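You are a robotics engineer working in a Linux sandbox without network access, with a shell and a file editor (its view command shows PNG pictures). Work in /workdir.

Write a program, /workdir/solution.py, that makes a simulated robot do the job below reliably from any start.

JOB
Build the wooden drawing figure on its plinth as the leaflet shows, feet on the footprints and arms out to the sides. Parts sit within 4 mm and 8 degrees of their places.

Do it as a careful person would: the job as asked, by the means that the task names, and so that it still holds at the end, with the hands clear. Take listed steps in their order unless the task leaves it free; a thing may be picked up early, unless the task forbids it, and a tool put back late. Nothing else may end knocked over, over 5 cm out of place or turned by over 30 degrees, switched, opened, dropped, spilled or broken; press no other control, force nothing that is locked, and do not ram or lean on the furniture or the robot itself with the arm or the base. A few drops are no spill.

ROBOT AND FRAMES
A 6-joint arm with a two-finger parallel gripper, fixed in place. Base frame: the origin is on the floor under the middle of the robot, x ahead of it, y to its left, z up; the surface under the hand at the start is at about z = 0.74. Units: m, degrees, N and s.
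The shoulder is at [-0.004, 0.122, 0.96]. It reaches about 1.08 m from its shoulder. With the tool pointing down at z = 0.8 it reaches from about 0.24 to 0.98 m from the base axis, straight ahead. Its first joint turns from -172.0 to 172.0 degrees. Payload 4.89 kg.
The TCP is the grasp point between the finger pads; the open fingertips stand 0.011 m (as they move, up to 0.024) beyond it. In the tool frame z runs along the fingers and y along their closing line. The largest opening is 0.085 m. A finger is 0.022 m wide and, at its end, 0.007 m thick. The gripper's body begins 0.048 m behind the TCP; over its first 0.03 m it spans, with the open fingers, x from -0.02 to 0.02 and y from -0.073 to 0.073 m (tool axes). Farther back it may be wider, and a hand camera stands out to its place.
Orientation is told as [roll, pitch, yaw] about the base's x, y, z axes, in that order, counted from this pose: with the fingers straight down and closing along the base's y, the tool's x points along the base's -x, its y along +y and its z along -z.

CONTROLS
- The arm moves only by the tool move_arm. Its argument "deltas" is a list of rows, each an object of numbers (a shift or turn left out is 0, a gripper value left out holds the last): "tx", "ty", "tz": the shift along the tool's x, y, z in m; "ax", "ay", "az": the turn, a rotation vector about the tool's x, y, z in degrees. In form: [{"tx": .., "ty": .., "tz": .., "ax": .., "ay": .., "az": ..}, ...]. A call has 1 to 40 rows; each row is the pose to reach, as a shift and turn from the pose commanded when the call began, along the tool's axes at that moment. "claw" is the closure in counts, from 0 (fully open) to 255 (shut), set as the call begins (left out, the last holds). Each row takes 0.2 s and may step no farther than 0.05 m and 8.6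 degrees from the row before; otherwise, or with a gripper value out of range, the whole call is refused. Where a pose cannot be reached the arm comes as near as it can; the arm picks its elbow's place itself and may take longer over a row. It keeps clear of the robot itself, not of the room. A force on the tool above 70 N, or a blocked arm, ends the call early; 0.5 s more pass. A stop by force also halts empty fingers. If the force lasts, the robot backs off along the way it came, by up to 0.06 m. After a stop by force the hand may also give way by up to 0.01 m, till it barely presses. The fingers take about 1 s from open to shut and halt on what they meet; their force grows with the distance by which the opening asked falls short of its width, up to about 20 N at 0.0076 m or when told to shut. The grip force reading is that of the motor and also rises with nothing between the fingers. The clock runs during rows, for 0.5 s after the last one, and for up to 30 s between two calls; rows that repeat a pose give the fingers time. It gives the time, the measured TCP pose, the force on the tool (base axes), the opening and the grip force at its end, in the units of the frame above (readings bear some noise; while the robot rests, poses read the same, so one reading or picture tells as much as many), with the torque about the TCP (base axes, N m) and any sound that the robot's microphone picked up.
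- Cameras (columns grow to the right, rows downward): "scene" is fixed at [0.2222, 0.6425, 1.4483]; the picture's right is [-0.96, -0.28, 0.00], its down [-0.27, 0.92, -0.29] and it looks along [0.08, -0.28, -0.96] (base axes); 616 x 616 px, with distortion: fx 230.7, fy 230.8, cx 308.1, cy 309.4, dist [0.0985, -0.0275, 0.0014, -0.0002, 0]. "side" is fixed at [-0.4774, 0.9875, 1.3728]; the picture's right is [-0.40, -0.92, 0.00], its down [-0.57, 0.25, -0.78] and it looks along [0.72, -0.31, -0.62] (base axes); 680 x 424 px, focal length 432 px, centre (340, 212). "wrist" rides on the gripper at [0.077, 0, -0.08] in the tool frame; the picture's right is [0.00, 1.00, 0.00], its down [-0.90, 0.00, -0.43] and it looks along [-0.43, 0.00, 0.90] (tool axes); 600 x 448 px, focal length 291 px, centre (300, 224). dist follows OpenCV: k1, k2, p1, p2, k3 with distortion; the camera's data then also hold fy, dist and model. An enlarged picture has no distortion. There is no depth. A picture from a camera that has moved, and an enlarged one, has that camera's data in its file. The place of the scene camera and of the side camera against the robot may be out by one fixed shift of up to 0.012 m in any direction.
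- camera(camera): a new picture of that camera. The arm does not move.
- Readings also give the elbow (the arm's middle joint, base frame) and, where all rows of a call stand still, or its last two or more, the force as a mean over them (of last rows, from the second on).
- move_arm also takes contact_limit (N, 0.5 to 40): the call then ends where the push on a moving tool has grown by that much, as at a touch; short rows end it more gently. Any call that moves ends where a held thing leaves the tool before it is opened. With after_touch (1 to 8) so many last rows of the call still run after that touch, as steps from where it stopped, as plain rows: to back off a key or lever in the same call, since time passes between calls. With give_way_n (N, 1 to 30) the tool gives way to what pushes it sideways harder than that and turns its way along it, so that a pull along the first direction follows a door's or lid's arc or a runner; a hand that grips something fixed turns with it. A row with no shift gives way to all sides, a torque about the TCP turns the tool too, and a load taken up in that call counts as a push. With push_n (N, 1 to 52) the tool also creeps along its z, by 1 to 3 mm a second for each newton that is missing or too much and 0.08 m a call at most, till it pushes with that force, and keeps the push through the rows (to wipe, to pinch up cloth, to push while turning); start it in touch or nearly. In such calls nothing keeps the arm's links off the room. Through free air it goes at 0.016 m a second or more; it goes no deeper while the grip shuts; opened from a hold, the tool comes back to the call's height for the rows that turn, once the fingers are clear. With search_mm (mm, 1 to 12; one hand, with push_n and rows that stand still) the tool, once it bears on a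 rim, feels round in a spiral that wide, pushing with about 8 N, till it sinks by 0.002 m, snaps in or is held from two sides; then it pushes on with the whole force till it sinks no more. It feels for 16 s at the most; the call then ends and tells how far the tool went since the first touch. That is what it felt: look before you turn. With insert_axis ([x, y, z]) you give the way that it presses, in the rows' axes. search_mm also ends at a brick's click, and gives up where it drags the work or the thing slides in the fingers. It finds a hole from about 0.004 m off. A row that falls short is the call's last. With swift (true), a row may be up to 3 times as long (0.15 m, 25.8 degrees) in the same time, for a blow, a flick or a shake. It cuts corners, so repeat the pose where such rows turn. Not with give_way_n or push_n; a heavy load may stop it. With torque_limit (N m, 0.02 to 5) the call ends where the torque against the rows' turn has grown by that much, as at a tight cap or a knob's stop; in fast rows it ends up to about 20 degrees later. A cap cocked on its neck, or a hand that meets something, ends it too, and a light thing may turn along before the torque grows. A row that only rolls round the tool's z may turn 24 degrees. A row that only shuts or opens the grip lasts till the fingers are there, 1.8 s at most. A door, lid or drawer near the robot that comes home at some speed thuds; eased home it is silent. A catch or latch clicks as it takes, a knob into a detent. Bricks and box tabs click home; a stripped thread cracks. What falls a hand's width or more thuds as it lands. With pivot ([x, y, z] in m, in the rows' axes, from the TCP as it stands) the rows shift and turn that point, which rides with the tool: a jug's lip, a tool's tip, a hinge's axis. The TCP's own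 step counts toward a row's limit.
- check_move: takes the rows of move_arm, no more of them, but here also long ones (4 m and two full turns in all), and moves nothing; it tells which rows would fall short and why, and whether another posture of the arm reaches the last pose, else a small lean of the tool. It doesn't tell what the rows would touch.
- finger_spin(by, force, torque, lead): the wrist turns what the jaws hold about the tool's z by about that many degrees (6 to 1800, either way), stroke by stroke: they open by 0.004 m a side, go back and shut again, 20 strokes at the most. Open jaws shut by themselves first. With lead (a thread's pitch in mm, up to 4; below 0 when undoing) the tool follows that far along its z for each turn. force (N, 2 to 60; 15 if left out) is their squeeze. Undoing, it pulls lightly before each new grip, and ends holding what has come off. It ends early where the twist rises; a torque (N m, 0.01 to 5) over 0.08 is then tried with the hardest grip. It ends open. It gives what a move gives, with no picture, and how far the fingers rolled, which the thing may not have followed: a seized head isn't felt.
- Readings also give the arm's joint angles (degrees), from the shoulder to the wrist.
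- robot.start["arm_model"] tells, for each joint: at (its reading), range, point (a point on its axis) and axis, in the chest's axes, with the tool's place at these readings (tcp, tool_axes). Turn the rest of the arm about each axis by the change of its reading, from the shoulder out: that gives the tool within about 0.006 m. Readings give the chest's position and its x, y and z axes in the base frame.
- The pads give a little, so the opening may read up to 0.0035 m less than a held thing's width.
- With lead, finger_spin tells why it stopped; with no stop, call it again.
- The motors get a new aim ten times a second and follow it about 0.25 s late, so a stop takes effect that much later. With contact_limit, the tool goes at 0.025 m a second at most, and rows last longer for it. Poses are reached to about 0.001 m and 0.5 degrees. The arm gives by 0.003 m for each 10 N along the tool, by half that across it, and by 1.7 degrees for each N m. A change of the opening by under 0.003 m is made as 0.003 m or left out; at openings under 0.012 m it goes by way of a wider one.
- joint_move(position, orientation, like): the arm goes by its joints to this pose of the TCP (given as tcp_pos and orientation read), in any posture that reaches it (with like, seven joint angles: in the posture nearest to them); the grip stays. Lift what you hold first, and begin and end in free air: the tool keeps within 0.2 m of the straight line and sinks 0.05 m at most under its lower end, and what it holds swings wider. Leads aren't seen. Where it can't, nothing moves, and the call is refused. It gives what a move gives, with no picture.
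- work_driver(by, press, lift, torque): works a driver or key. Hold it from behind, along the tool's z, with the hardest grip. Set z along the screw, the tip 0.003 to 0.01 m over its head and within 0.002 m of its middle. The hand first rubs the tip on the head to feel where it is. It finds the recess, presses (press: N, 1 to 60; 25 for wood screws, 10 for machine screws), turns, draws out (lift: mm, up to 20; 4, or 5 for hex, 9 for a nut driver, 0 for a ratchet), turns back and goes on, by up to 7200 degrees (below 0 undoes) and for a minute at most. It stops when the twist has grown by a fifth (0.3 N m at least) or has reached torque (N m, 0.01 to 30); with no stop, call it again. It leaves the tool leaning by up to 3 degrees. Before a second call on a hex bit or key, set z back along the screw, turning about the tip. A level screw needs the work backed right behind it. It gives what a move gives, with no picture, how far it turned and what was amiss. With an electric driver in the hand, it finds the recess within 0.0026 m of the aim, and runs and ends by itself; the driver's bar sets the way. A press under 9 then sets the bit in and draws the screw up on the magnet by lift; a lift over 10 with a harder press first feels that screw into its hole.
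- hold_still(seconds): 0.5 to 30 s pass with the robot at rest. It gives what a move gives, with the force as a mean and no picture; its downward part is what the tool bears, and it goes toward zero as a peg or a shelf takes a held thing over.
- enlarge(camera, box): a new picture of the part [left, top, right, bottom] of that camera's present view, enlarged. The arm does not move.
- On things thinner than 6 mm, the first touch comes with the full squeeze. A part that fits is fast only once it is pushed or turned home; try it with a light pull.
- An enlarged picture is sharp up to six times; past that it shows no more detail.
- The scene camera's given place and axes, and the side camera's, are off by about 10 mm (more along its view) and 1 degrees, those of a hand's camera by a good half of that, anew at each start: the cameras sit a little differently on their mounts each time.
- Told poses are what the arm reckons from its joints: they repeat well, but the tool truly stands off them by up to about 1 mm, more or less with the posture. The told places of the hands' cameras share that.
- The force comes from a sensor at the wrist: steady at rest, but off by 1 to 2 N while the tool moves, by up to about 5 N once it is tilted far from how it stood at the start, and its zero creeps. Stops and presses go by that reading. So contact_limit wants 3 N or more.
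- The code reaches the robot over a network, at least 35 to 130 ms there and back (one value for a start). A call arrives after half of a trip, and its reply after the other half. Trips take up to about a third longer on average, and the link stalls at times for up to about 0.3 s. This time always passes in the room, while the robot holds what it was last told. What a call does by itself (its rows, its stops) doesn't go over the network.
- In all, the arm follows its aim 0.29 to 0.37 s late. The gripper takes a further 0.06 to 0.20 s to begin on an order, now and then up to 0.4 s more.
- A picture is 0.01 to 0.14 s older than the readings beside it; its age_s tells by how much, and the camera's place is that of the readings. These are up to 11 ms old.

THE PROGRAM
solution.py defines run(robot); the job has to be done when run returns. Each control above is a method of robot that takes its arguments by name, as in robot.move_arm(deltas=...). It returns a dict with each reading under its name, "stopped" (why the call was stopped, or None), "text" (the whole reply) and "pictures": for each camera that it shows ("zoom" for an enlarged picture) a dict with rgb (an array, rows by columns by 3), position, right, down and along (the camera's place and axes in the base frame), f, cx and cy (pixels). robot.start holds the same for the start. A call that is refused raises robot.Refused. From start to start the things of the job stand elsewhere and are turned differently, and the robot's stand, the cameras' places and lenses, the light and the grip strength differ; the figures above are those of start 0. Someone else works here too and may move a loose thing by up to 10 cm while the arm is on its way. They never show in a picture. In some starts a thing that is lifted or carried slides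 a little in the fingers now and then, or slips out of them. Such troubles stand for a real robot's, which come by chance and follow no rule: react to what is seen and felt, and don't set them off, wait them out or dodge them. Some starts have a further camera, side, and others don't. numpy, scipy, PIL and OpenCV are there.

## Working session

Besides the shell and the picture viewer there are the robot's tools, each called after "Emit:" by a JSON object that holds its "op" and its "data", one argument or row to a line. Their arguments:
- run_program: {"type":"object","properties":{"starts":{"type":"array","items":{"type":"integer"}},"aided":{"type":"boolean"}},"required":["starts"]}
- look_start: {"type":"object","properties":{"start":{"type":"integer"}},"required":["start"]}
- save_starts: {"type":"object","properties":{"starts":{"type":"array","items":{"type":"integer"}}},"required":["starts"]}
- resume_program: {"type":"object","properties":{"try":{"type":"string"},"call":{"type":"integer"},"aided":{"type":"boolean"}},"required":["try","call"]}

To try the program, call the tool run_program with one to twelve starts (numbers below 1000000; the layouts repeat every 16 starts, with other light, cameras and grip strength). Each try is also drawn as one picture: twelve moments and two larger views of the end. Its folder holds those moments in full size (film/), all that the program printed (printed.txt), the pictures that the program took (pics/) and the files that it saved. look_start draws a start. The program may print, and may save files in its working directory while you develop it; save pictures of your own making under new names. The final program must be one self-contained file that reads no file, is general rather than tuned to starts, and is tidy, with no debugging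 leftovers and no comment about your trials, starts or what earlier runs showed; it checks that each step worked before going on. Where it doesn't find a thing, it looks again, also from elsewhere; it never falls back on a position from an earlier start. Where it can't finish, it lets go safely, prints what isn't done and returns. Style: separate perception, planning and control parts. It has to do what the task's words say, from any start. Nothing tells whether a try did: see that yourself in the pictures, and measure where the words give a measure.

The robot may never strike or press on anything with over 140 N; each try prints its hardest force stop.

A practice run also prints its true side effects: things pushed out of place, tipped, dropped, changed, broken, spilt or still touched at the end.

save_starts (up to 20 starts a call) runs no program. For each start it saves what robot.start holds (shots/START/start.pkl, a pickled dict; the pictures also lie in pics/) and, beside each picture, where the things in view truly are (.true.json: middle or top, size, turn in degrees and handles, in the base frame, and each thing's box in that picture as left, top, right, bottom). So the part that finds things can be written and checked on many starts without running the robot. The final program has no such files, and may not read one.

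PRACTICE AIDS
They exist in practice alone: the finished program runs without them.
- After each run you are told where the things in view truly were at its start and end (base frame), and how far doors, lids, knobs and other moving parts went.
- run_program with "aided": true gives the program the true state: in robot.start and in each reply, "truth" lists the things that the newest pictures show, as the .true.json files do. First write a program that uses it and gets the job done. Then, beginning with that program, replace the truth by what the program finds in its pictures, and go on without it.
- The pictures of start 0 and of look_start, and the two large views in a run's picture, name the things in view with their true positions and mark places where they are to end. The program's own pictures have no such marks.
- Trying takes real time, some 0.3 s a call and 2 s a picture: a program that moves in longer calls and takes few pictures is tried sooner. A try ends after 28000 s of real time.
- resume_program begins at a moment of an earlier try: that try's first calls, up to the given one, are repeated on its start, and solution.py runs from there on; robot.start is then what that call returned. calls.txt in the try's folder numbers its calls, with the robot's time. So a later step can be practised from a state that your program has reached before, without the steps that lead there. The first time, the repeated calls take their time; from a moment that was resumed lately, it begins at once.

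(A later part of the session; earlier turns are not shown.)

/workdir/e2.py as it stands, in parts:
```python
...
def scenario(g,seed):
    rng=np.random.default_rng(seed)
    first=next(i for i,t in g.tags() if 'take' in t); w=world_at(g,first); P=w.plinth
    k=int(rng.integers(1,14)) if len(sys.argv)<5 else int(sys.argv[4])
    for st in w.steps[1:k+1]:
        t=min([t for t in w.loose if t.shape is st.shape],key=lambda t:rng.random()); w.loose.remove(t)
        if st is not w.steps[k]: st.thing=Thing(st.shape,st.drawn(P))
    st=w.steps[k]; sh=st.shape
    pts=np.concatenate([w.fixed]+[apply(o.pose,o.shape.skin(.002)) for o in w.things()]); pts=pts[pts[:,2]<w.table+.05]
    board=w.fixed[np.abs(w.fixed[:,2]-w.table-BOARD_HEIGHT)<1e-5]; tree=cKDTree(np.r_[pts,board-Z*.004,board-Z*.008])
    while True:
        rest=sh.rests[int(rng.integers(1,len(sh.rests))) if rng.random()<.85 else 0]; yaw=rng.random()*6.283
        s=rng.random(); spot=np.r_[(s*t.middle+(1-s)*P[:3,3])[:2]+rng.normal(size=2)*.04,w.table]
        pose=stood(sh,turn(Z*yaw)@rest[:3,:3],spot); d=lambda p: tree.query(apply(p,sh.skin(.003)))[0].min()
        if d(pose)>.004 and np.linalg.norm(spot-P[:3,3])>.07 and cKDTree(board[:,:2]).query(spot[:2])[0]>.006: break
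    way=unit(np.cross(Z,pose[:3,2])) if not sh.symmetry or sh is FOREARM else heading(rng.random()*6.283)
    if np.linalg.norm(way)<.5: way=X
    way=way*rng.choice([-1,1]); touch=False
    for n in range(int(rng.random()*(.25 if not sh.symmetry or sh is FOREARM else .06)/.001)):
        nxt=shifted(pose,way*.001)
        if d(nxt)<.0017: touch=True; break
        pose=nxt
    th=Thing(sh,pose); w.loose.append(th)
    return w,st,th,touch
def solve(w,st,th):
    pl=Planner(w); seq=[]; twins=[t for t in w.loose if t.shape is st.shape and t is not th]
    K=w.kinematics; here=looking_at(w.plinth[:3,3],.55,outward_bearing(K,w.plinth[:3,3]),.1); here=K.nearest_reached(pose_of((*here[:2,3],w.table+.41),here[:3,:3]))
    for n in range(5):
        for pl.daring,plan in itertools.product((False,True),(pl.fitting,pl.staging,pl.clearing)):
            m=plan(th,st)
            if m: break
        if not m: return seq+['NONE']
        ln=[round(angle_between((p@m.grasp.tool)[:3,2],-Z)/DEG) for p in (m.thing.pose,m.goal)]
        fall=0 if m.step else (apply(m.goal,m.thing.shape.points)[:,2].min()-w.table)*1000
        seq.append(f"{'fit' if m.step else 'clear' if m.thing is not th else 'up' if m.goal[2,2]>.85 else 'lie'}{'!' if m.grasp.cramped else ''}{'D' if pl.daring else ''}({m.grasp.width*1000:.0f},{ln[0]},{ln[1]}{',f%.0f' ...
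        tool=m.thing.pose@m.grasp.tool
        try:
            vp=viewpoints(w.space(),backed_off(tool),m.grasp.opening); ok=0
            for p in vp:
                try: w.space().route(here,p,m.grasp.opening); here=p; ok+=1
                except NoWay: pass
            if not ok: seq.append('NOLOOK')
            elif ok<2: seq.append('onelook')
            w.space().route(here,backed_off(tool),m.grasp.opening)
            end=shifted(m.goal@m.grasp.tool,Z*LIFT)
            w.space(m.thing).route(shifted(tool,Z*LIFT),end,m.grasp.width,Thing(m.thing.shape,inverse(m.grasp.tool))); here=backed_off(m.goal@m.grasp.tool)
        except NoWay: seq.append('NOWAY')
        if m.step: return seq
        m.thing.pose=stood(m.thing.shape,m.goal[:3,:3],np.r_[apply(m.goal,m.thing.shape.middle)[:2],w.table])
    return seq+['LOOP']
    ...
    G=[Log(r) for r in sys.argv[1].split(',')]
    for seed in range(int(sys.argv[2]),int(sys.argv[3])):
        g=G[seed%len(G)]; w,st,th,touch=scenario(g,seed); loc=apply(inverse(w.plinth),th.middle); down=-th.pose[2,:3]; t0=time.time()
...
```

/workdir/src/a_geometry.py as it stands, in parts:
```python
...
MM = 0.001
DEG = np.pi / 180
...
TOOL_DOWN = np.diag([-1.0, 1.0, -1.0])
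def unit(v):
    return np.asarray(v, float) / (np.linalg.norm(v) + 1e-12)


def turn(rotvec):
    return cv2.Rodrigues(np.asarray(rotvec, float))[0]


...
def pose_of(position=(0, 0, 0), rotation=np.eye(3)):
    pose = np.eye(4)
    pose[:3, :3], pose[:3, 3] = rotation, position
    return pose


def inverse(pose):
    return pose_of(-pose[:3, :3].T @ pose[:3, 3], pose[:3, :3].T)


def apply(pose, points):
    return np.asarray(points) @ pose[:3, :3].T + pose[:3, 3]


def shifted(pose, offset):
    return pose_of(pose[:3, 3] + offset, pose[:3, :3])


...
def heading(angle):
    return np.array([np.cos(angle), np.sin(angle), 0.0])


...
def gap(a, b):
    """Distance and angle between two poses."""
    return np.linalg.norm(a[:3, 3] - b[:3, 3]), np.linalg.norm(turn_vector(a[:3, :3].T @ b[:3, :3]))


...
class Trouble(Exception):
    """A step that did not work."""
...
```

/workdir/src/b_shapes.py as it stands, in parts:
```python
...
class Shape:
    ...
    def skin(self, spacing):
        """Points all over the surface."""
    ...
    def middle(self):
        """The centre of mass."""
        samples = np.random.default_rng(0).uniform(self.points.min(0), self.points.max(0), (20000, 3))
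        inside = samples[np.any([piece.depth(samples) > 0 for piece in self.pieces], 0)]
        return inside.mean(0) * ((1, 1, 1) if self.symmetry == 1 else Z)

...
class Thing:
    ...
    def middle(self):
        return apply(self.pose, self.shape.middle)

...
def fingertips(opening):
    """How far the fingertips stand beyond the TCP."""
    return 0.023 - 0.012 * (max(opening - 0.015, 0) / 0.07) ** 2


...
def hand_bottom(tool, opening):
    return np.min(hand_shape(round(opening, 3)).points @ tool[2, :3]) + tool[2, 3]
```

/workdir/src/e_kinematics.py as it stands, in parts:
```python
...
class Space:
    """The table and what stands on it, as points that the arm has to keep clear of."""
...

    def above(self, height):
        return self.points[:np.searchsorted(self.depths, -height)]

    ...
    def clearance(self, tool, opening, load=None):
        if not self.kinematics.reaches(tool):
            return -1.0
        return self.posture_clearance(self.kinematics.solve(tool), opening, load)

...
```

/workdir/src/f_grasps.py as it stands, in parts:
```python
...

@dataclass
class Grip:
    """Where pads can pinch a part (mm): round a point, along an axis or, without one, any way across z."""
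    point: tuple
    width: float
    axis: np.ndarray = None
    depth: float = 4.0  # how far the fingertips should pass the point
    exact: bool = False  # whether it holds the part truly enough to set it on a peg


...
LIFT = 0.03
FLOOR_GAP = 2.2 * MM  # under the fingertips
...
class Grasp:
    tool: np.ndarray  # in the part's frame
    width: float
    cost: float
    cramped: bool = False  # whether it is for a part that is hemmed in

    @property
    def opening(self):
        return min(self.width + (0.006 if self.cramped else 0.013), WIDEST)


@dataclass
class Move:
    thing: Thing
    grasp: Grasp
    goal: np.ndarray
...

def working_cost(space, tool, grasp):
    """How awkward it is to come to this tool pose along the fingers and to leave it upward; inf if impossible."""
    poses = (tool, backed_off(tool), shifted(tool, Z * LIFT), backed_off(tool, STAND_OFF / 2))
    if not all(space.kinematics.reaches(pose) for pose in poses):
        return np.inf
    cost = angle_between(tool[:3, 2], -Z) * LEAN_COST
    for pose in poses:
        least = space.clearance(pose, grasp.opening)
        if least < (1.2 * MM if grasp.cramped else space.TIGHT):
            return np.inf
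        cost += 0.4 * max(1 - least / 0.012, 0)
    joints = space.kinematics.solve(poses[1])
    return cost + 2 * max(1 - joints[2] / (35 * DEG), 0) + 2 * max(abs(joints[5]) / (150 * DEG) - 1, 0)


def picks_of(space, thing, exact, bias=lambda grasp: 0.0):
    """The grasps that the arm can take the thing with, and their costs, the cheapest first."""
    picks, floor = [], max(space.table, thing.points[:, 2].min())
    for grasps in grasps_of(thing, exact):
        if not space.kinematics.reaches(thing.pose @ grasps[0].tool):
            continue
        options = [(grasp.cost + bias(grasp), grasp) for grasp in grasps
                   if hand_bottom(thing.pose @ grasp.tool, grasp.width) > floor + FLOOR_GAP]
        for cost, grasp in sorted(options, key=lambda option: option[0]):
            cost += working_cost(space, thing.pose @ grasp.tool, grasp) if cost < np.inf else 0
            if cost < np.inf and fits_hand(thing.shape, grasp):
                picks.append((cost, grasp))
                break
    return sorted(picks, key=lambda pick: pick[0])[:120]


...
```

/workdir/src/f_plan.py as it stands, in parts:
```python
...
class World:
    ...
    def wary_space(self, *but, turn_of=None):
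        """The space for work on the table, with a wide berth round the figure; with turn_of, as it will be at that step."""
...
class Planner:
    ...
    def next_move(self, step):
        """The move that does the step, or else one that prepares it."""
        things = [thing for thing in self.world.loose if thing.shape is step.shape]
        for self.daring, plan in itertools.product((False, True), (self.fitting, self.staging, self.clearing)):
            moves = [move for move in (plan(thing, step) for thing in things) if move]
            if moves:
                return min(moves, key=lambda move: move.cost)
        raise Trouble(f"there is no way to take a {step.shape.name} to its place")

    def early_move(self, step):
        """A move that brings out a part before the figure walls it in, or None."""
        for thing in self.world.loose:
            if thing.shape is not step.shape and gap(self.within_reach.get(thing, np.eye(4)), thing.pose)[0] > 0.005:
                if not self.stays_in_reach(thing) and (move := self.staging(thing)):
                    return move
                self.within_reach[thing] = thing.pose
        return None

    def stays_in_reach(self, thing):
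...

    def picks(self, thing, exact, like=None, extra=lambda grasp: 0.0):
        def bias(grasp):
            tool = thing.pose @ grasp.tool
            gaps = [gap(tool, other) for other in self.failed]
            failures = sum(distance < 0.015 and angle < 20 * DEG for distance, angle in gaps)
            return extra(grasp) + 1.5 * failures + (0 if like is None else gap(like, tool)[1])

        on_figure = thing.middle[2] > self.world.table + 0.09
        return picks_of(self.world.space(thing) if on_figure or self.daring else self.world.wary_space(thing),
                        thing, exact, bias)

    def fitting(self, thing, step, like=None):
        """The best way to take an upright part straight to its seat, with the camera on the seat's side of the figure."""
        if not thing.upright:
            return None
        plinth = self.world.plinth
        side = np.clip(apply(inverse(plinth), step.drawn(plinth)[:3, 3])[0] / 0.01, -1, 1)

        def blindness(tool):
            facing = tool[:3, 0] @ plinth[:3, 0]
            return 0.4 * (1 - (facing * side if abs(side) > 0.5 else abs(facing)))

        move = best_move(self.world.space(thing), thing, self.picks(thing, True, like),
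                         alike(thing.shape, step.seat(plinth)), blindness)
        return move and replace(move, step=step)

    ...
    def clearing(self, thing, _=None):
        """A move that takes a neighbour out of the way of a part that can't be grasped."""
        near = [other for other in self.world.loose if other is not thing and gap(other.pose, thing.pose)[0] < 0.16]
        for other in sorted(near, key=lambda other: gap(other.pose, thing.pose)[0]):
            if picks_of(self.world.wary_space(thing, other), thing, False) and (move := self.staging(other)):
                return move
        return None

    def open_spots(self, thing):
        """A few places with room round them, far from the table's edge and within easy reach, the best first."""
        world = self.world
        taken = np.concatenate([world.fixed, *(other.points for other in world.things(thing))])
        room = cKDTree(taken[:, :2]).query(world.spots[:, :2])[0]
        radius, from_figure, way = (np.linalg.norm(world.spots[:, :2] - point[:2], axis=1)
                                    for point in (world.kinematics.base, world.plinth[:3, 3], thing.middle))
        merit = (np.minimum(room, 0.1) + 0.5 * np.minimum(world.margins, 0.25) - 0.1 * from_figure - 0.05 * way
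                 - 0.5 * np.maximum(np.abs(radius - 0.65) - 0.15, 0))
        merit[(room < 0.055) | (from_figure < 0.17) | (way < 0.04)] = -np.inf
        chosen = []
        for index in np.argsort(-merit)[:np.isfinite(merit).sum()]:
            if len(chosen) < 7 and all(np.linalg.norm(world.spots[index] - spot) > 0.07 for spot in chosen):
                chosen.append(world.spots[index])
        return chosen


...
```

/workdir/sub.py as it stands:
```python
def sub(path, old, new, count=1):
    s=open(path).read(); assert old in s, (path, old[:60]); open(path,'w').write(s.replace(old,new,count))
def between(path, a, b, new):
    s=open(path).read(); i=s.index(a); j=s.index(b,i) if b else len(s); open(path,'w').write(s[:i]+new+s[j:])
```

```bash
cd /workdir && cat > q.py <<'EOF'
from sub import *
p='src/f_grasps.py'
sub(p,'''    width: float
    cost: float
    cramped''','''    width: float  # 0 for a push with shut fingers
    cost: float
    cramped''')
sub(p,"        return min(self.width + (0.006","        return self.width and min(self.width + (0.006")
sub(p,'''

def working_cost''','''

def pushes_of(thing, way, floor):
    """Places for the shut fingers behind a thing, to push it along a level way."""
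    side, points = np.cross(Z, way), apply(thing.pose, thing.shape.skin(4 * MM)) - thing.middle
    behind = thing.middle + way * (np.min(points[np.abs(points @ side) < 0.016] @ way) - 0.017)
    leans = [(0, 0), *itertools.product((15, 30, 42, 54), range(0, 360, 30))]
    for (lean, bearing), roll, aside in itertools.product(leans, range(0, 360, 45), (0, 4, -4)):
        rotation = turn(heading(bearing * DEG) * lean * DEG) @ turn(Z * roll * DEG) @ TOOL_DOWN
        tool = pose_of(behind + aside * MM * side - fingertips(0) * rotation[:, 2], rotation)
        tool = shifted(tool, Z * (floor + FLOOR_GAP - hand_bottom(tool, 0)))
        yield Grasp(inverse(thing.pose) @ tool, 0.0, lean / 20 + 0.2 * abs(aside), True)


def working_cost''')
sub(p,'''    picks, floor = [], max(space.table, thing.points[:, 2].min())
''','''    picks, floor = [], space.floor_under(thing)
''')
p='src/e_kinematics.py'
sub(p,'''    def above(self''','''    def floor_under(self, thing):
        return max(self.table, thing.points[:, 2].min())

    def above(self''')
p='src/f_plan.py'
sub(p,'''        for self.daring, plan in itertools.product((False, True), (self.fitting, self.staging, self.clearing)):
''','''        plans = (self.fitting, self.staging, self.clearing, self.pushing)
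        for self.daring, plan in itertools.product((False, True), plans):
''')
sub(p,'''        raise Trouble(f"there is no way to take a {step.shape.name} to its place")
''','''        return None
''')
sub(p,'''"""The move that does the step, or else one that prepares it."""''','''"""The move that does the step, or else one that prepares it, or None."""''')
sub(p,'''        """A move that brings out a part before the figure walls it in, or None."""
''','''        """A move that brings out a part before the figure walls it in, or None."""
        self.daring = False
''')
between(p,'    def picks(self','    def fitting','''    def space_round(self, thing, *but):
        on_figure = thing.middle[2] > self.world.table + 0.09
        return self.world.space(*but) if on_figure or self.daring else self.world.wary_space(*but)

    def failure_cost(self, tool):
        gaps = (gap(tool, other) for other in self.failed)
        return 1.5 * sum(distance < 0.015 and angle < 20 * DEG for distance, angle in gaps)

    def picks(self, thing, exact, like=None, extra=lambda grasp: 0.0):
        def bias(grasp):
            tool = thing.pose @ grasp.tool
            return extra(grasp) + self.failure_cost(tool) + (0 if like is None else gap(like, tool)[1])

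        return picks_of(self.space_round(thing, thing), thing, exact, bias)

''')
sub(p,"if picks_of(self.world.wary_space(thing, other), thing, False) and","if picks_of(self.space_round(thing, thing, other), thing, False) and")
sub(p,'''    def open_spots''','''    def pushing(self, thing, _=None):
        """A push that brings a part that can't be grasped to a place where it can."""
        space, cleared = self.space_round(thing), self.space_round(thing, thing)
        moves = [Move(thing, grasp, goal, cost + grasp.cost + self.failure_cost(thing.pose @ grasp.tool))
                 for cost, goal in self.push_goals(thing, cleared)
                 for grasp in pushes_of(thing, unit((goal - thing.pose)[:3, 3]), space.floor_under(thing))]
        for move in sorted(moves, key=lambda move: move.cost):
            start, end = thing.pose @ move.grasp.tool, move.goal @ move.grasp.tool
            if (working_cost(space, start, move.grasp) < np.inf and working_cost(cleared, end, move.grasp) < np.inf
                    and all(cleared.clearance(pose, 0) > move.grasp.margin for pose in np.linspace(start, end, 20))):
                return move
        return None

    def push_goals(self, thing, space):
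        """Poses that a part can be pushed to in a straight line and taken from, with their costs."""
        low = cKDTree(space.points[space.points[:, 2] < space.table + 0.04, :2])
        for angle, length in itertools.product(np.arange(0, 360, 20) * DEG, (0.06, 0.1)):
            moved = Thing(thing.shape, shifted(thing.pose, heading(angle) * length))
            track = low.query(np.linspace(thing.middle, moved.middle, 12)[:, :2])[0]
            if track.min() > min(track[0], 0.02) - 2 * MM and low.query(moved.points[:, :2])[0].min() > 0.008:
                astray = np.linalg.norm((self.world.spots - moved.middle)[:, :2], axis=1).min()
                for cost, _ in picks_of(space, moved, False)[:1]:
                    yield 0.3 * cost + astray / 0.05, moved.pose

    def open_spots''')
p='src/f_grasps.py'
sub(p,'''WIDEST)


@dataclass
class Move''','''WIDEST)

    @property
    def margin(self):
        return 1.2 * MM if self.cramped else Space.TIGHT


@dataclass
class Move''')
sub(p,"if least < (1.2 * MM if grasp.cramped else space.TIGHT):","if least < grasp.margin:")
p='e2.py'
sub(p,"(pl.fitting,pl.staging,pl.clearing)","(pl.fitting,pl.staging,pl.clearing,pl.pushing)")
sub(p,"'fit' if m.step else","'fit' if m.step else 'PUSH' if not m.grasp.width else")
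sub(p,"            end=shifted(m.goal@m.grasp.tool,Z*LIFT)\n            w.space","            end=shifted(m.goal@m.grasp.tool,Z*LIFT)\n            if m.grasp.width: w.space")
sub(p,"Thing(m.thing.shape,inverse(m.grasp.tool))); here=","Thing(m.thing.shape,inverse(m.grasp.tool)))\n            here=")
sub(p,"for seed in range(int(sys.argv[2]),int(sys.argv[3])):","for seed in eval(sys.argv[2]):")
sub(p,"len(sys.argv)<5 else int(sys.argv[4])","len(sys.argv)<4 else int(sys.argv[3])")
sub(p,"rng=np.random.default_rng(seed)\n","rng=np.random.default_rng(seed)\n")
EOF
python3 q.py; R=016_start33,016_start34,016_start44,016_start47
(OMP_NUM_THREADS=1 python3 e2.py $R '[0,3,13,17,22,29,30,34,39,45,48,49]' > o1.txt 2>&1 &) ; time OMP_NUM_THREADS=1 timeout 550 python3 e2.py $R '[50,53,55,59,71,73,85,86,89,94,97,99,108,118]' > o2.txt 2>&1; sleep 5; cat o1.txt o2.txt | cut -c1-170
```

```text
0 right forearm [ 0.13 -0.04] r0.59 down [-0.4  0.9  0.1] T PUSH!(0,15,15) up!(15,30,63) fit(9,0,0) 29s
3 left upper arm [ 0.15 -0.05] r0.53 down [0.  0.9 0.3] T lie(69,2,2) lie(69,2,2) lie(69,2,2) lie(69,2,2) lie(69,2,2) LOOP 15s
13 right forearm [0.07 0.02] r0.72 down [0.5 0.9 0. ] T PUSH!(0,30,30) lie(16,10,10) up(15,30,63) fit(9,10,10) 26s
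17 right upper arm [ 0.04 -0.16] r0.58 down [ 0.   0.9 -0.3]  up(69,45,26,f4) fit(16,0,0) 5s
22 left upper arm [ 0.18 -0.11] r0.65 down [ 0.  -0.9  0.3]  lie(69,2,2) lie(69,2,2) lie(69,2,2) lie(69,2,2) lie(69,2,2) LOOP 12s
29 left forearm [0.1  0.12] r0.82 down [-0.  -1.   0.1] T up(15,52,42) fit(9,10,10) 12s
30 left foot [-0.14  0.14] r1.03 down [-1.   0.1 -0. ]  lie(42,45,45) up(42,20,70,f8) fit(42,0,0) 8s
34 right foot [-0.07  0.08] r0.94 down [ 1.   0.1 -0. ]  up!(42,30,60,f8) fit(42,0,0) 4s
39 left forearm [ 0.07 -0.01] r0.60 down [-0.9 -0.5  0. ] T lie(70,45,45) up(15,20,71) fit(9,0,0) 15s
45 left forearm [0.06 0.12] r0.82 down [-0.  -1.   0.1]  PUSH!(0,30,30) lie(16,10,10) up(15,38,56) fit(9,0,0) 24s
48 left foot [0.02 0.09] r0.76 down [ 1.   0.1 -0. ]  lie(14,10,10) up(42,30,60,f8) fit(42,0,0) 6s
49 right foot [-0.1   0.02] r0.81 down [-0.  -0.6  0.8]  lie(21,0,56) up(21,20,70) fit(42,0,0) 6s
50 left upper arm [ 0.04 -0.07] r0.75 down [ 0.  -0.6 -0.8] T up(69,0,37) fit(16,0,0) 7s
53 right upper arm [ 0.09 -0.15] r0.57 down [0.  0.9 0.3]  lie(69,2,2) lie(69,2,2) lie(69,2,2) lie(69,2,2) lie(69,2,2) LOOP 16s
55 left forearm [ 0.07 -0.03] r0.58 down [-0.4  0.9  0.1] T PUSH!(0,30,30) onelook lie(16,0,0) up(15,58,35) fit(9,0,0) 20s
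59 left upper arm [ 0.09 -0.04] r0.56 down [ 0.  -0.9 -0.3] T PUSH!(0,15,15) up(69,1,71) fit(16,0,0) 11s
71 left forearm [0.21 0.12] r0.68 down [-0.  -1.   0.1] T up(15,52,42) fit(9,0,0) 7s
73 left upper arm [0.05 0.08] r0.79 down [ 0.   0.9 -0.3]  lieD(69,20,20) up!(69,10,61,f9) fit(16,0,0) 26s
85 right upper arm [-0.04 -0.07] r0.70 down [0.  0.9 0.3]  lie(69,2,2) lie(69,2,2) lie(69,2,2) lie(69,2,2) lie(69,2,2) LOOP 22s
86 left forearm [0.04 0.09] r0.89 down [-0.  -1.   0.1]  PUSH!(0,42,42) lie(16,10,10) up(15,38,56) fit(9,0,0) 18s
89 right forearm [ 0.14 -0.04] r0.65 down [-0.4  0.9  0.1] T PUSH!(0,15,15) lie(16,0,0) up(15,30,63) fit(9,0,0) 32s
94 right foot [-0.07  0.06] r0.92 down [ 1.   0.1 -0. ]  lie(14,10,10) up(42,20,70,f8) fit(42,0,0) 5s
97 left foot [-0.12 -0.08] r0.74 down [-0.  -0.6  0.8]  lie(21,0,56) up(21,20,70) fit(42,0,0) 6s
99 left forearm [0.02 0.07] r0.69 down [0.5 0.9 0. ] T PUSH!D(0,30,30) PUSH!(0,30,30) up(15,52,41) fit(9,0,0) 62s
108 right foot [-0.09  0.07] r0.81 down [ 1.   0.1 -0. ]  up(42,30,60,f8) fit(42,0,0) 2s
118 left thigh [0.21 0.2 ] r0.94 down [-0.9  0.5 -0.1] T PUSH!(0,30,30) lie(78,4,4) up(24,20,66) fit(24,0,0) 20s
real	4m19.858s
user	4m18.890s
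sys	0m0.418s
```

```bash
cd /workdir && ls && wc -l src/*.py
```

```text
L.py
build.sh
cal0.py
d1.py
d2.py
d3.py
d4.py
d5.py
d6.py
d7.py
d8.py
d9.py
dev.py
drop.py
e1.py
e2.py
e3.py
exp1.py
exp2.py
exp3.py
exp4.py
exp4r.py
exp5.py
exp6.py
exp7.py
exp8.py
exp_common.py
fit0.py
lib0.py
mount004.npy
o1.txt
o2.txt
old
pics
q.py
rect0.py
runs
shape0.py
shape1.py
shots
show.py
solution.py
src
start0
sub.py
t1.py
t2.py
t3.py
v
    97 src/a_geometry.py
   262 src/b_shapes.py
   316 src/c_vision.py
   346 src/d_survey.py
   183 src/e_kinematics.py
   213 src/f_grasps.py
   235 src/f_plan.py
   120 src/g_arm.py
   194 src/h_scout.py
   192 src/i_builder.py
  2158 total
```

```bash
cd /workdir && cat src/i_builder.py
```

```text
# ======================================================================================
# Control, part 3: the job
# ======================================================================================

class Builder:
    HOVER = 0.035
    DESCENT = (25, 20, 16, 13, 11, 9, 7, 5, 3, 1.5, 0)  # mm over the seat
    MOST_TROUBLES = 14
    MOST_MOVES = 50

    def __init__(self, robot):
        self.arm, self.world = Arm(robot), World(Kinematics(robot.start))
        self.scout, self.planner = Scout(self.arm, self.world), Planner(self.world)
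        self.doubt_at = None  # where something went wrong, until the table has been checked
        self.reviewed = True  # whether the table has been checked since the last move
        self.regrasps, self.corrections, self.moves = Counter(), 0, 0

    def build(self):
        """Works until the figure stands or too much has gone wrong; tells whether it stands."""
        for _ in range(self.MOST_TROUBLES):
            try:
                while self.moves < self.MOST_MOVES:
                    if not self.advance():
                        return True
            except Trouble as trouble:
                print(f"Trouble: {trouble}.")
                self.doubt_at = self.arm.pose[:3, 3] if self.doubt_at is None else self.doubt_at
        return False

    def advance(self):
        """Does the next thing that is due; tells whether there was one."""
        world = self.world
        if self.arm.load:
            self.set_aside()
        elif not world.steps[0].thing:
            self.scout.first_look()
            self.doubt_at = world.plinth[:3, 3] if world.missing else None
        elif self.doubt_at is not None:
            self.scout.review(self.doubt_at)
            self.doubt_at, self.reviewed = None, True
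        elif world.open_steps:
            step = world.open_steps[0]
            self.carry_out(self.planner.early_move(step) or self.planner.next_move(step))
        else:
            return self.correct()
        return True

    def carry_out(self, move):
        self.moves += 1
        move = self.take(move)
        self.reviewed = False
        (self.fit_on if move.step else self.set_down)(move)

    def take(self, move):
        """Looks at a part closely, grasps it and lifts it; gives the move as it stands after that look."""
        arm, world, scout, thing = self.arm, self.world, self.scout, move.thing
        hover = backed_off(thing.pose @ move.grasp.tool)
        views = scout.views_from(viewpoints(world.space(), hover, move.grasp.opening), thing.points, move.grasp.opening)
        scout.locate(views, thing)
        move = self.planner.again(move, hover)
        self.planner.failed.append(thing.pose @ move.grasp.tool)
        scout.travel(backed_off(thing.pose @ move.grasp.tool), move.grasp.opening)
        if not self.reviewed and stray_wood(arm.look(), world.things() + world.leaflet, thing.middle):
            raise Trouble(f"something has come to lie beside the {thing.shape.name}")
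        scout.locate(views + [arm.look(thing.points)], thing, 0.15)
        tool = thing.pose @ move.grasp.tool
        if not (arm.slide(tool, stride=0.01, contact_limit=6) and arm.grip(thing, move.grasp)):
            arm.set_fingers(move.grasp.opening)
            arm.slide(backed_off(tool))
            world.loose.remove(thing)
            raise Trouble(f"the fingers did not get the {thing.shape.name}")
        world.loose.remove(thing)
        self.planner.failed.pop()
        arm.slide(shifted(tool, Z * LIFT), stride=0.006)
        return move

    def set_down(self, move):
        """Stands the held part on the table, feeling for the top."""
        arm = self.arm
        self.scout.travel(shifted(move.goal @ inverse(arm.load.pose), Z * LIFT))
        self.check_grasp()
        tool = move.goal @ inverse(arm.load.pose)
        if arm.slide(shifted(tool, Z * 0.005), stride=0.006, contact_limit=4):
            arm.slide(shifted(tool, Z * -0.003), stride=0.0007, contact_limit=3.5)
        thing = arm.held
        settled = swing(thing.pose[:3, 2], Z) if thing.pose[2, 2] > 0.85 else np.eye(3)
        self.world.loose.append(Thing(thing.shape, stood(thing.shape, settled @ thing.pose[:3, :3],
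                                                         np.array((*thing.middle[:2], self.world.table)))))
        arm.release()
        arm.slide(backed_off(arm.aim), stride=0.008)

    def set_aside(self):
        """Puts the held part down in the open, to be taken afresh."""
        arm = self.arm
        grasp = replace(arm.grasp, tool=inverse(arm.load.pose))
        move = self.planner.staging(arm.held, grasp=grasp)
        if move is None:
            raise Trouble(f"there is no place to put the {arm.load.shape.name} down")
        self.set_down(move)

    def fit_on(self, move):
        """Lowers the held part onto its pegs, lets go, and checks that it sits there."""
        arm, world, step = self.arm, self.world, move.step
        spin = (inverse(step.seat(world.plinth)) @ move.goal)[:3, :3]

        def tool_at(height):
            return step.seat(world.plinth) @ pose_of(Z * height, spin) @ inverse(arm.load.pose)

        for _ in range(3):
            self.aim(step, tool_at(self.HOVER))
            self.scout.travel(tool_at(0.03))
            if not self.check_grasp() and self.regrasps[step] < 3:
                print(f"The {step.name} has slid in the fingers.")
                self.regrasps[step] += 1
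                return
            arm.send([tool_at(height * MM) for height in self.DESCENT], 2, contact_limit=9)
            if gap(arm.pose, tool_at(0))[0] < 0.003:
                break
            arm.slide(tool_at(self.HOVER), stride=0.005)
        else:
            raise Trouble(f"the {step.name} did not go onto its peg")
        step.thing = Thing(step.shape, step.seat(world.plinth))
        arm.release()
        arm.slide(backed_off(arm.aim), stride=0.01)
        views = self.scout.views_from(viewpoints(world.space(), arm.aim, arm.opening), self.focus(step))
        body = fit_figure(views, world.linked(step), world.things())[step]
        if body.support < 0.58 or np.linalg.norm(body.pose[:3, 3] - step.socket) > 0.0035:
            raise Trouble(f"the {step.name} may not sit on its peg")

    def focus(self, step):
        """The points that a close picture of a part in place should take in."""
        steps = self.world.linked(step) if step.shape in (UPPER_ARM, FOREARM) else [step]
        return np.concatenate([other.thing.points for other in steps])

    def check_grasp(self):
        """Measures the part in the fingers; tells whether it sits there as it was taken."""
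        arm = self.arm
        body, firm = fit_held(arm.look(arm.held.points, 1.3), arm.load)
        if body.support > 0.55:
            arm.load.pose = body.pose
        return firm

    def aim(self, step, hover):
        """Measures the pegs for the held part from beside its place."""
        arm, world = self.arm, self.world
        steps = [other for other in world.steps if any(other in world.linked(parent) for parent in step.parents)]
        bearers = np.concatenate([parent.thing.points for parent in step.parents])
        views = self.scout.views_from(viewpoints(world.space(), hover, arm.opening, arm.load),
                                      bearers[bearers[:, 2] > step.socket[2] - 0.06], margin=1.4)
        bodies = fit_figure(views, steps, world.things())
        if any(bodies[parent].support < 0.5 for parent in step.parents):
            raise Trouble(f"the peg for the {step.name} is not where it was")

    def correct(self):
        """Checks the finished figure, and takes off a part that is turned too far; tells whether work is left."""
        world = self.world
        self.scout.check_figure()
        if world.open_steps:
            raise Trouble(f"the {world.open_steps[0].name} is not in its place")
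        turned = [step for step in world.steps[1:] if step.yaw_error(world.plinth) > step.yaw_limit]
        if not turned or self.corrections > 2:
            return False
        self.corrections += 1
        print(f"The {turned[0].name} is turned and is set again.")
        for step in world.borne_by(turned[0])[::-1]:
            move = self.planner.staging(step.thing)
            if move is None:
                return False
            world.loose.append(step.thing)
            step.thing = None
            self.carry_out(move)
        world.loose.append(turned[0].thing)
        turned[0].thing = None
        return True

    def finish(self):
        """Leaves the hand empty and clear of everything, as far as that can be done safely."""
        for action in ([self.set_aside] if self.arm.load else []) + [self.scout.withdraw]:
            try:
                action()
            except Trouble as trouble:
                print(f"Trouble: {trouble}.")


def run(robot):
    builder = Builder(robot)
    done = builder.build()
    builder.finish()
    if done:
        print("The figure is built.")
    else:
        print("Not done:", ", ".join(step.name for step in builder.world.open_steps) or "the last check")
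```

```bash
cd /workdir && cat src/f_plan.py
```

```text
# ======================================================================================
# Planning, part 3: what is known of the table, and which move comes next
# ======================================================================================

class World:
    def __init__(self, kinematics):
        self.kinematics = kinematics
        self.table = 0.74  # as the task tells it, until it is measured
        self.steps, self.loose, self.leaflet = leaflet_steps(), [], []
        self.fixed, self.spots = np.zeros((2, 0, 3))
        self.margins = np.zeros(0)  # from each bare spot to the table's edge

    @property
    def plinth(self):
        return self.steps[0].thing.pose

    @property
    def figure(self):
        return [step.thing for step in self.steps if step.thing]

    @property
    def open_steps(self):
        return [step for step in self.steps if not step.thing]

    @property
    def missing(self):
        """The shapes of the parts that are still needed and whose places aren't known."""
        wanted = Counter(step.shape for step in self.open_steps) - Counter(thing.shape for thing in self.loose)
        return list(wanted.elements())

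    def things(self, *but):
        return [thing for thing in self.figure + self.loose if thing not in but]

    def space(self, *but):
        return Space(self.kinematics, self.table, self.fixed, self.things(*but))

    def wary_space(self, *but, turn_of=None):
        """The space for work on the table, with a wide berth round the figure; with turn_of, as it will be at that step."""
        earlier = self.steps[:self.steps.index(turn_of)] if turn_of else []
        figure = self.figure + [Thing(step.shape, step.drawn(self.plinth)) for step in earlier if not step.thing]
        loose = [thing for thing in self.loose if all(step.shape is not thing.shape for step in earlier)]
        skin = np.concatenate([apply(thing.pose, thing.shape.skin(8 * MM)) for thing in figure if thing not in but])
        berth = [skin[skin[:, 2] > self.table + 0.09] + 0.014 * way for way in (X, -X, Y, -Y, Z)]
        return Space(self.kinematics, self.table, np.concatenate([self.fixed, *berth]),
                     [thing for thing in figure + loose if thing not in but])

    def take_out(self, step):
        """Counts the step, and all that rests on it, as not done."""
        for other in [step, *self.borne_by(step)]:
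            other.thing = None

    def borne_by(self, step):
        """The parts in place that rest on this step's part, directly or not, in the order of the leaflet."""
        borne = []
        for other in self.steps:
            if other.thing and any(parent is step or parent in borne for parent in other.parents):
                borne.append(other)
        return borne

    def linked(self, step):
        """The parts in place that lean together with this step's part."""
        chest = next(other for other in self.steps if other.shape is CHEST)
        upper = [chest, *self.borne_by(chest)]
        return upper if step in upper else [step]


class Planner:
    def __init__(self, world):
        self.world = world
        self.within_reach = {}  # parts that the growing figure won't wall in, with the poses that this holds for
        self.failed = []  # tool poses at which a grasp went wrong
        self.daring = False  # whether grasps may do without the wide berth round the figure

    def next_move(self, step):
        """The move that does the step, or else one that prepares it, or None."""
        things = [thing for thing in self.world.loose if thing.shape is step.shape]
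        plans = (self.fitting, self.staging, self.clearing, self.pushing)
        for self.daring, plan in itertools.product((False, True), plans):
            moves = [move for move in (plan(thing, step) for thing in things) if move]
            if moves:
                return min(moves, key=lambda move: move.cost)
        return None

    def early_move(self, step):
        """A move that brings out a part before the figure walls it in, or None."""
        self.daring = False
        for thing in self.world.loose:
            if thing.shape is not step.shape and gap(self.within_reach.get(thing, np.eye(4)), thing.pose)[0] > 0.005:
                if not self.stays_in_reach(thing) and (move := self.staging(thing)):
                    return move
                self.within_reach[thing] = thing.pose
        return None

    def stays_in_reach(self, thing):
        last_turn = [step for step in self.world.steps if step.shape is thing.shape][-1]
        picks = picks_of(self.world.wary_space(thing, turn_of=last_turn), thing, thing.upright)
        return bool(picks) and picks[0][0] < (2.5 if thing.upright else 4.0)

    def again(self, move, like):
        """The move planned anew for its part's present pose, with the tool as near as may be to the given pose."""
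        move = (self.fitting if move.step else self.staging)(move.thing, move.step, like)
        if move is None:
            raise Trouble("the part can't be taken as planned")
        return move

    def space_round(self, thing, *but):
        on_figure = thing.middle[2] > self.world.table + 0.09
        return self.world.space(*but) if on_figure or self.daring else self.world.wary_space(*but)

    def failure_cost(self, tool):
        gaps = (gap(tool, other) for other in self.failed)
        return 1.5 * sum(distance < 0.015 and angle < 20 * DEG for distance, angle in gaps)

    def picks(self, thing, exact, like=None, extra=lambda grasp: 0.0):
        def bias(grasp):
            tool = thing.pose @ grasp.tool
            return extra(grasp) + self.failure_cost(tool) + (0 if like is None else gap(like, tool)[1])

        return picks_of(self.space_round(thing, thing), thing, exact, bias)

    def fitting(self, thing, step, like=None):
        """The best way to take an upright part straight to its seat, with the camera on the seat's side of the figure."""
        if not thing.upright:
            return None
        plinth = self.world.plinth
        side = np.clip(apply(inverse(plinth), step.drawn(plinth)[:3, 3])[0] / 0.01, -1, 1)

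        def blindness(tool):
            facing = tool[:3, 0] @ plinth[:3, 0]
            return 0.4 * (1 - (facing * side if abs(side) > 0.5 else abs(facing)))

        move = best_move(self.world.space(thing), thing, self.picks(thing, True, like),
                         alike(thing.shape, step.seat(plinth)), blindness)
        return move and replace(move, step=step)

    def staging(self, thing, _=None, like=None, grasp=None):
        """The best way to set a part down in the open, as upright as can be and so that it can be taken on from there."""
        first = None
        for rotation in ways_up(thing):
            for move in itertools.islice(self.placings(thing, rotation, like, grasp), 8):
                first = first or move
                if self.leads_on(move):
                    return move
            if first and first.goal[2, 2] > 0.99:
                break
        return first

    def placings(self, thing, rotation, like=None, grasp=None):
        """Moves that set a part down with this rotation at various spots and yaws; with a grasp, it is held so."""
        cost = functools.partial(landing_cost, thing, rotation)
        picks = [(cost(grasp), grasp)] if grasp else self.picks(thing, False, like, cost)
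        if not picks or picks[0][0] == np.inf:
            return
        space, spots = self.world.wary_space(thing), list(enumerate(self.open_spots(thing)))
        for some in (spots[:2], spots[2:4], spots[4:]):
            moves = []
            for (rank, spot), yaws in itertools.product(some, np.arange(0, 360, 18).reshape(4, 5) * DEG):
                goals = [stood(thing.shape, turn(Z * yaw) @ rotation, spot) for yaw in yaws]
                move = best_move(space, thing, picks, goals)
                moves += [replace(move, cost=move.cost + 0.3 * rank)] if move else []
            yield from sorted(moves, key=lambda move: move.cost)

    def leads_on(self, move):
        """Whether there is a way for a move onto the table, and a next move from there."""
        shape, grasp = move.thing.shape, move.grasp
        try:
            self.world.space(move.thing).route(*(shifted(pose @ grasp.tool, Z * LIFT) for pose in (move.thing.pose, move.goal)),
                                               grasp.width, Thing(shape, inverse(grasp.tool)))
        except NoWay:
            return False
        moved, world = Thing(shape, move.goal), copy.copy(self.world)
        world.loose = [thing for thing in world.loose if thing is not move.thing] + [moved]
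        then, step = Planner(world), next(iter(world.open_steps), world.steps[0])
        if not moved.upright:
            return next(then.placings(moved, np.eye(3)), None) is not None
        return then.fitting(moved, step) is not None if step.shape is shape else then.stays_in_reach(moved)

    def clearing(self, thing, _=None):
        """A move that takes a neighbour out of the way of a part that can't be grasped."""
        near = [other for other in self.world.loose if other is not thing and gap(other.pose, thing.pose)[0] < 0.16]
        for other in sorted(near, key=lambda other: gap(other.pose, thing.pose)[0]):
            if picks_of(self.space_round(thing, thing, other), thing, False) and (move := self.staging(other)):
                return move
        return None

    def pushing(self, thing, _=None):
        """A push that brings a part that can't be grasped to a place where it can."""
        space, cleared = self.space_round(thing), self.space_round(thing, thing)
        moves = [Move(thing, grasp, goal, cost + grasp.cost + self.failure_cost(thing.pose @ grasp.tool))
                 for cost, goal in self.push_goals(thing, cleared)
                 for grasp in pushes_of(thing, unit((goal - thing.pose)[:3, 3]), space.floor_under(thing))]
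        for move in sorted(moves, key=lambda move: move.cost):
            start, end = thing.pose @ move.grasp.tool, move.goal @ move.grasp.tool
            if (working_cost(space, start, move.grasp) < np.inf and working_cost(cleared, end, move.grasp) < np.inf
                    and all(cleared.clearance(pose, 0) > move.grasp.margin for pose in np.linspace(start, end, 20))):
                return move
        return None

    def push_goals(self, thing, space):
        """Poses that a part can be pushed to in a straight line and taken from, with their costs."""
        low = cKDTree(space.points[space.points[:, 2] < space.table + 0.04, :2])
        for angle, length in itertools.product(np.arange(0, 360, 20) * DEG, (0.06, 0.1)):
            moved = Thing(thing.shape, shifted(thing.pose, heading(angle) * length))
            track = low.query(np.linspace(thing.middle, moved.middle, 12)[:, :2])[0]
            if track.min() > min(track[0], 0.02) - 2 * MM and low.query(moved.points[:, :2])[0].min() > 0.008:
                astray = np.linalg.norm((self.world.spots - moved.middle)[:, :2], axis=1).min()
                for cost, _ in picks_of(space, moved, False)[:1]:
                    yield 0.3 * cost + astray / 0.05, moved.pose

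    def open_spots(self, thing):
        """A few places with room round them, far from the table's edge and within easy reach, the best first."""
        world = self.world
        taken = np.concatenate([world.fixed, *(other.points for other in world.things(thing))])
        room = cKDTree(taken[:, :2]).query(world.spots[:, :2])[0]
        radius, from_figure, way = (np.linalg.norm(world.spots[:, :2] - point[:2], axis=1)
                                    for point in (world.kinematics.base, world.plinth[:3, 3], thing.middle))
        merit = (np.minimum(room, 0.1) + 0.5 * np.minimum(world.margins, 0.25) - 0.1 * from_figure - 0.05 * way
                 - 0.5 * np.maximum(np.abs(radius - 0.65) - 0.15, 0))
        merit[(room < 0.055) | (from_figure < 0.17) | (way < 0.04)] = -np.inf
        chosen = []
        for index in np.argsort(-merit)[:np.isfinite(merit).sum()]:
            if len(chosen) < 7 and all(np.linalg.norm(world.spots[index] - spot) > 0.07 for spot in chosen):
                chosen.append(world.spots[index])
        return chosen


def ways_up(thing):
    """The rotations to set a part down in, the most wanted first."""
    yield np.eye(3)
    if thing.pose[2, 2] < -0.5:
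        yield from (rest[:3, :3] for rest in thing.shape.rests if abs(rest[2, 2]) < 0.3)
    if not thing.upright:
        yield thing.pose[:3, :3]
```

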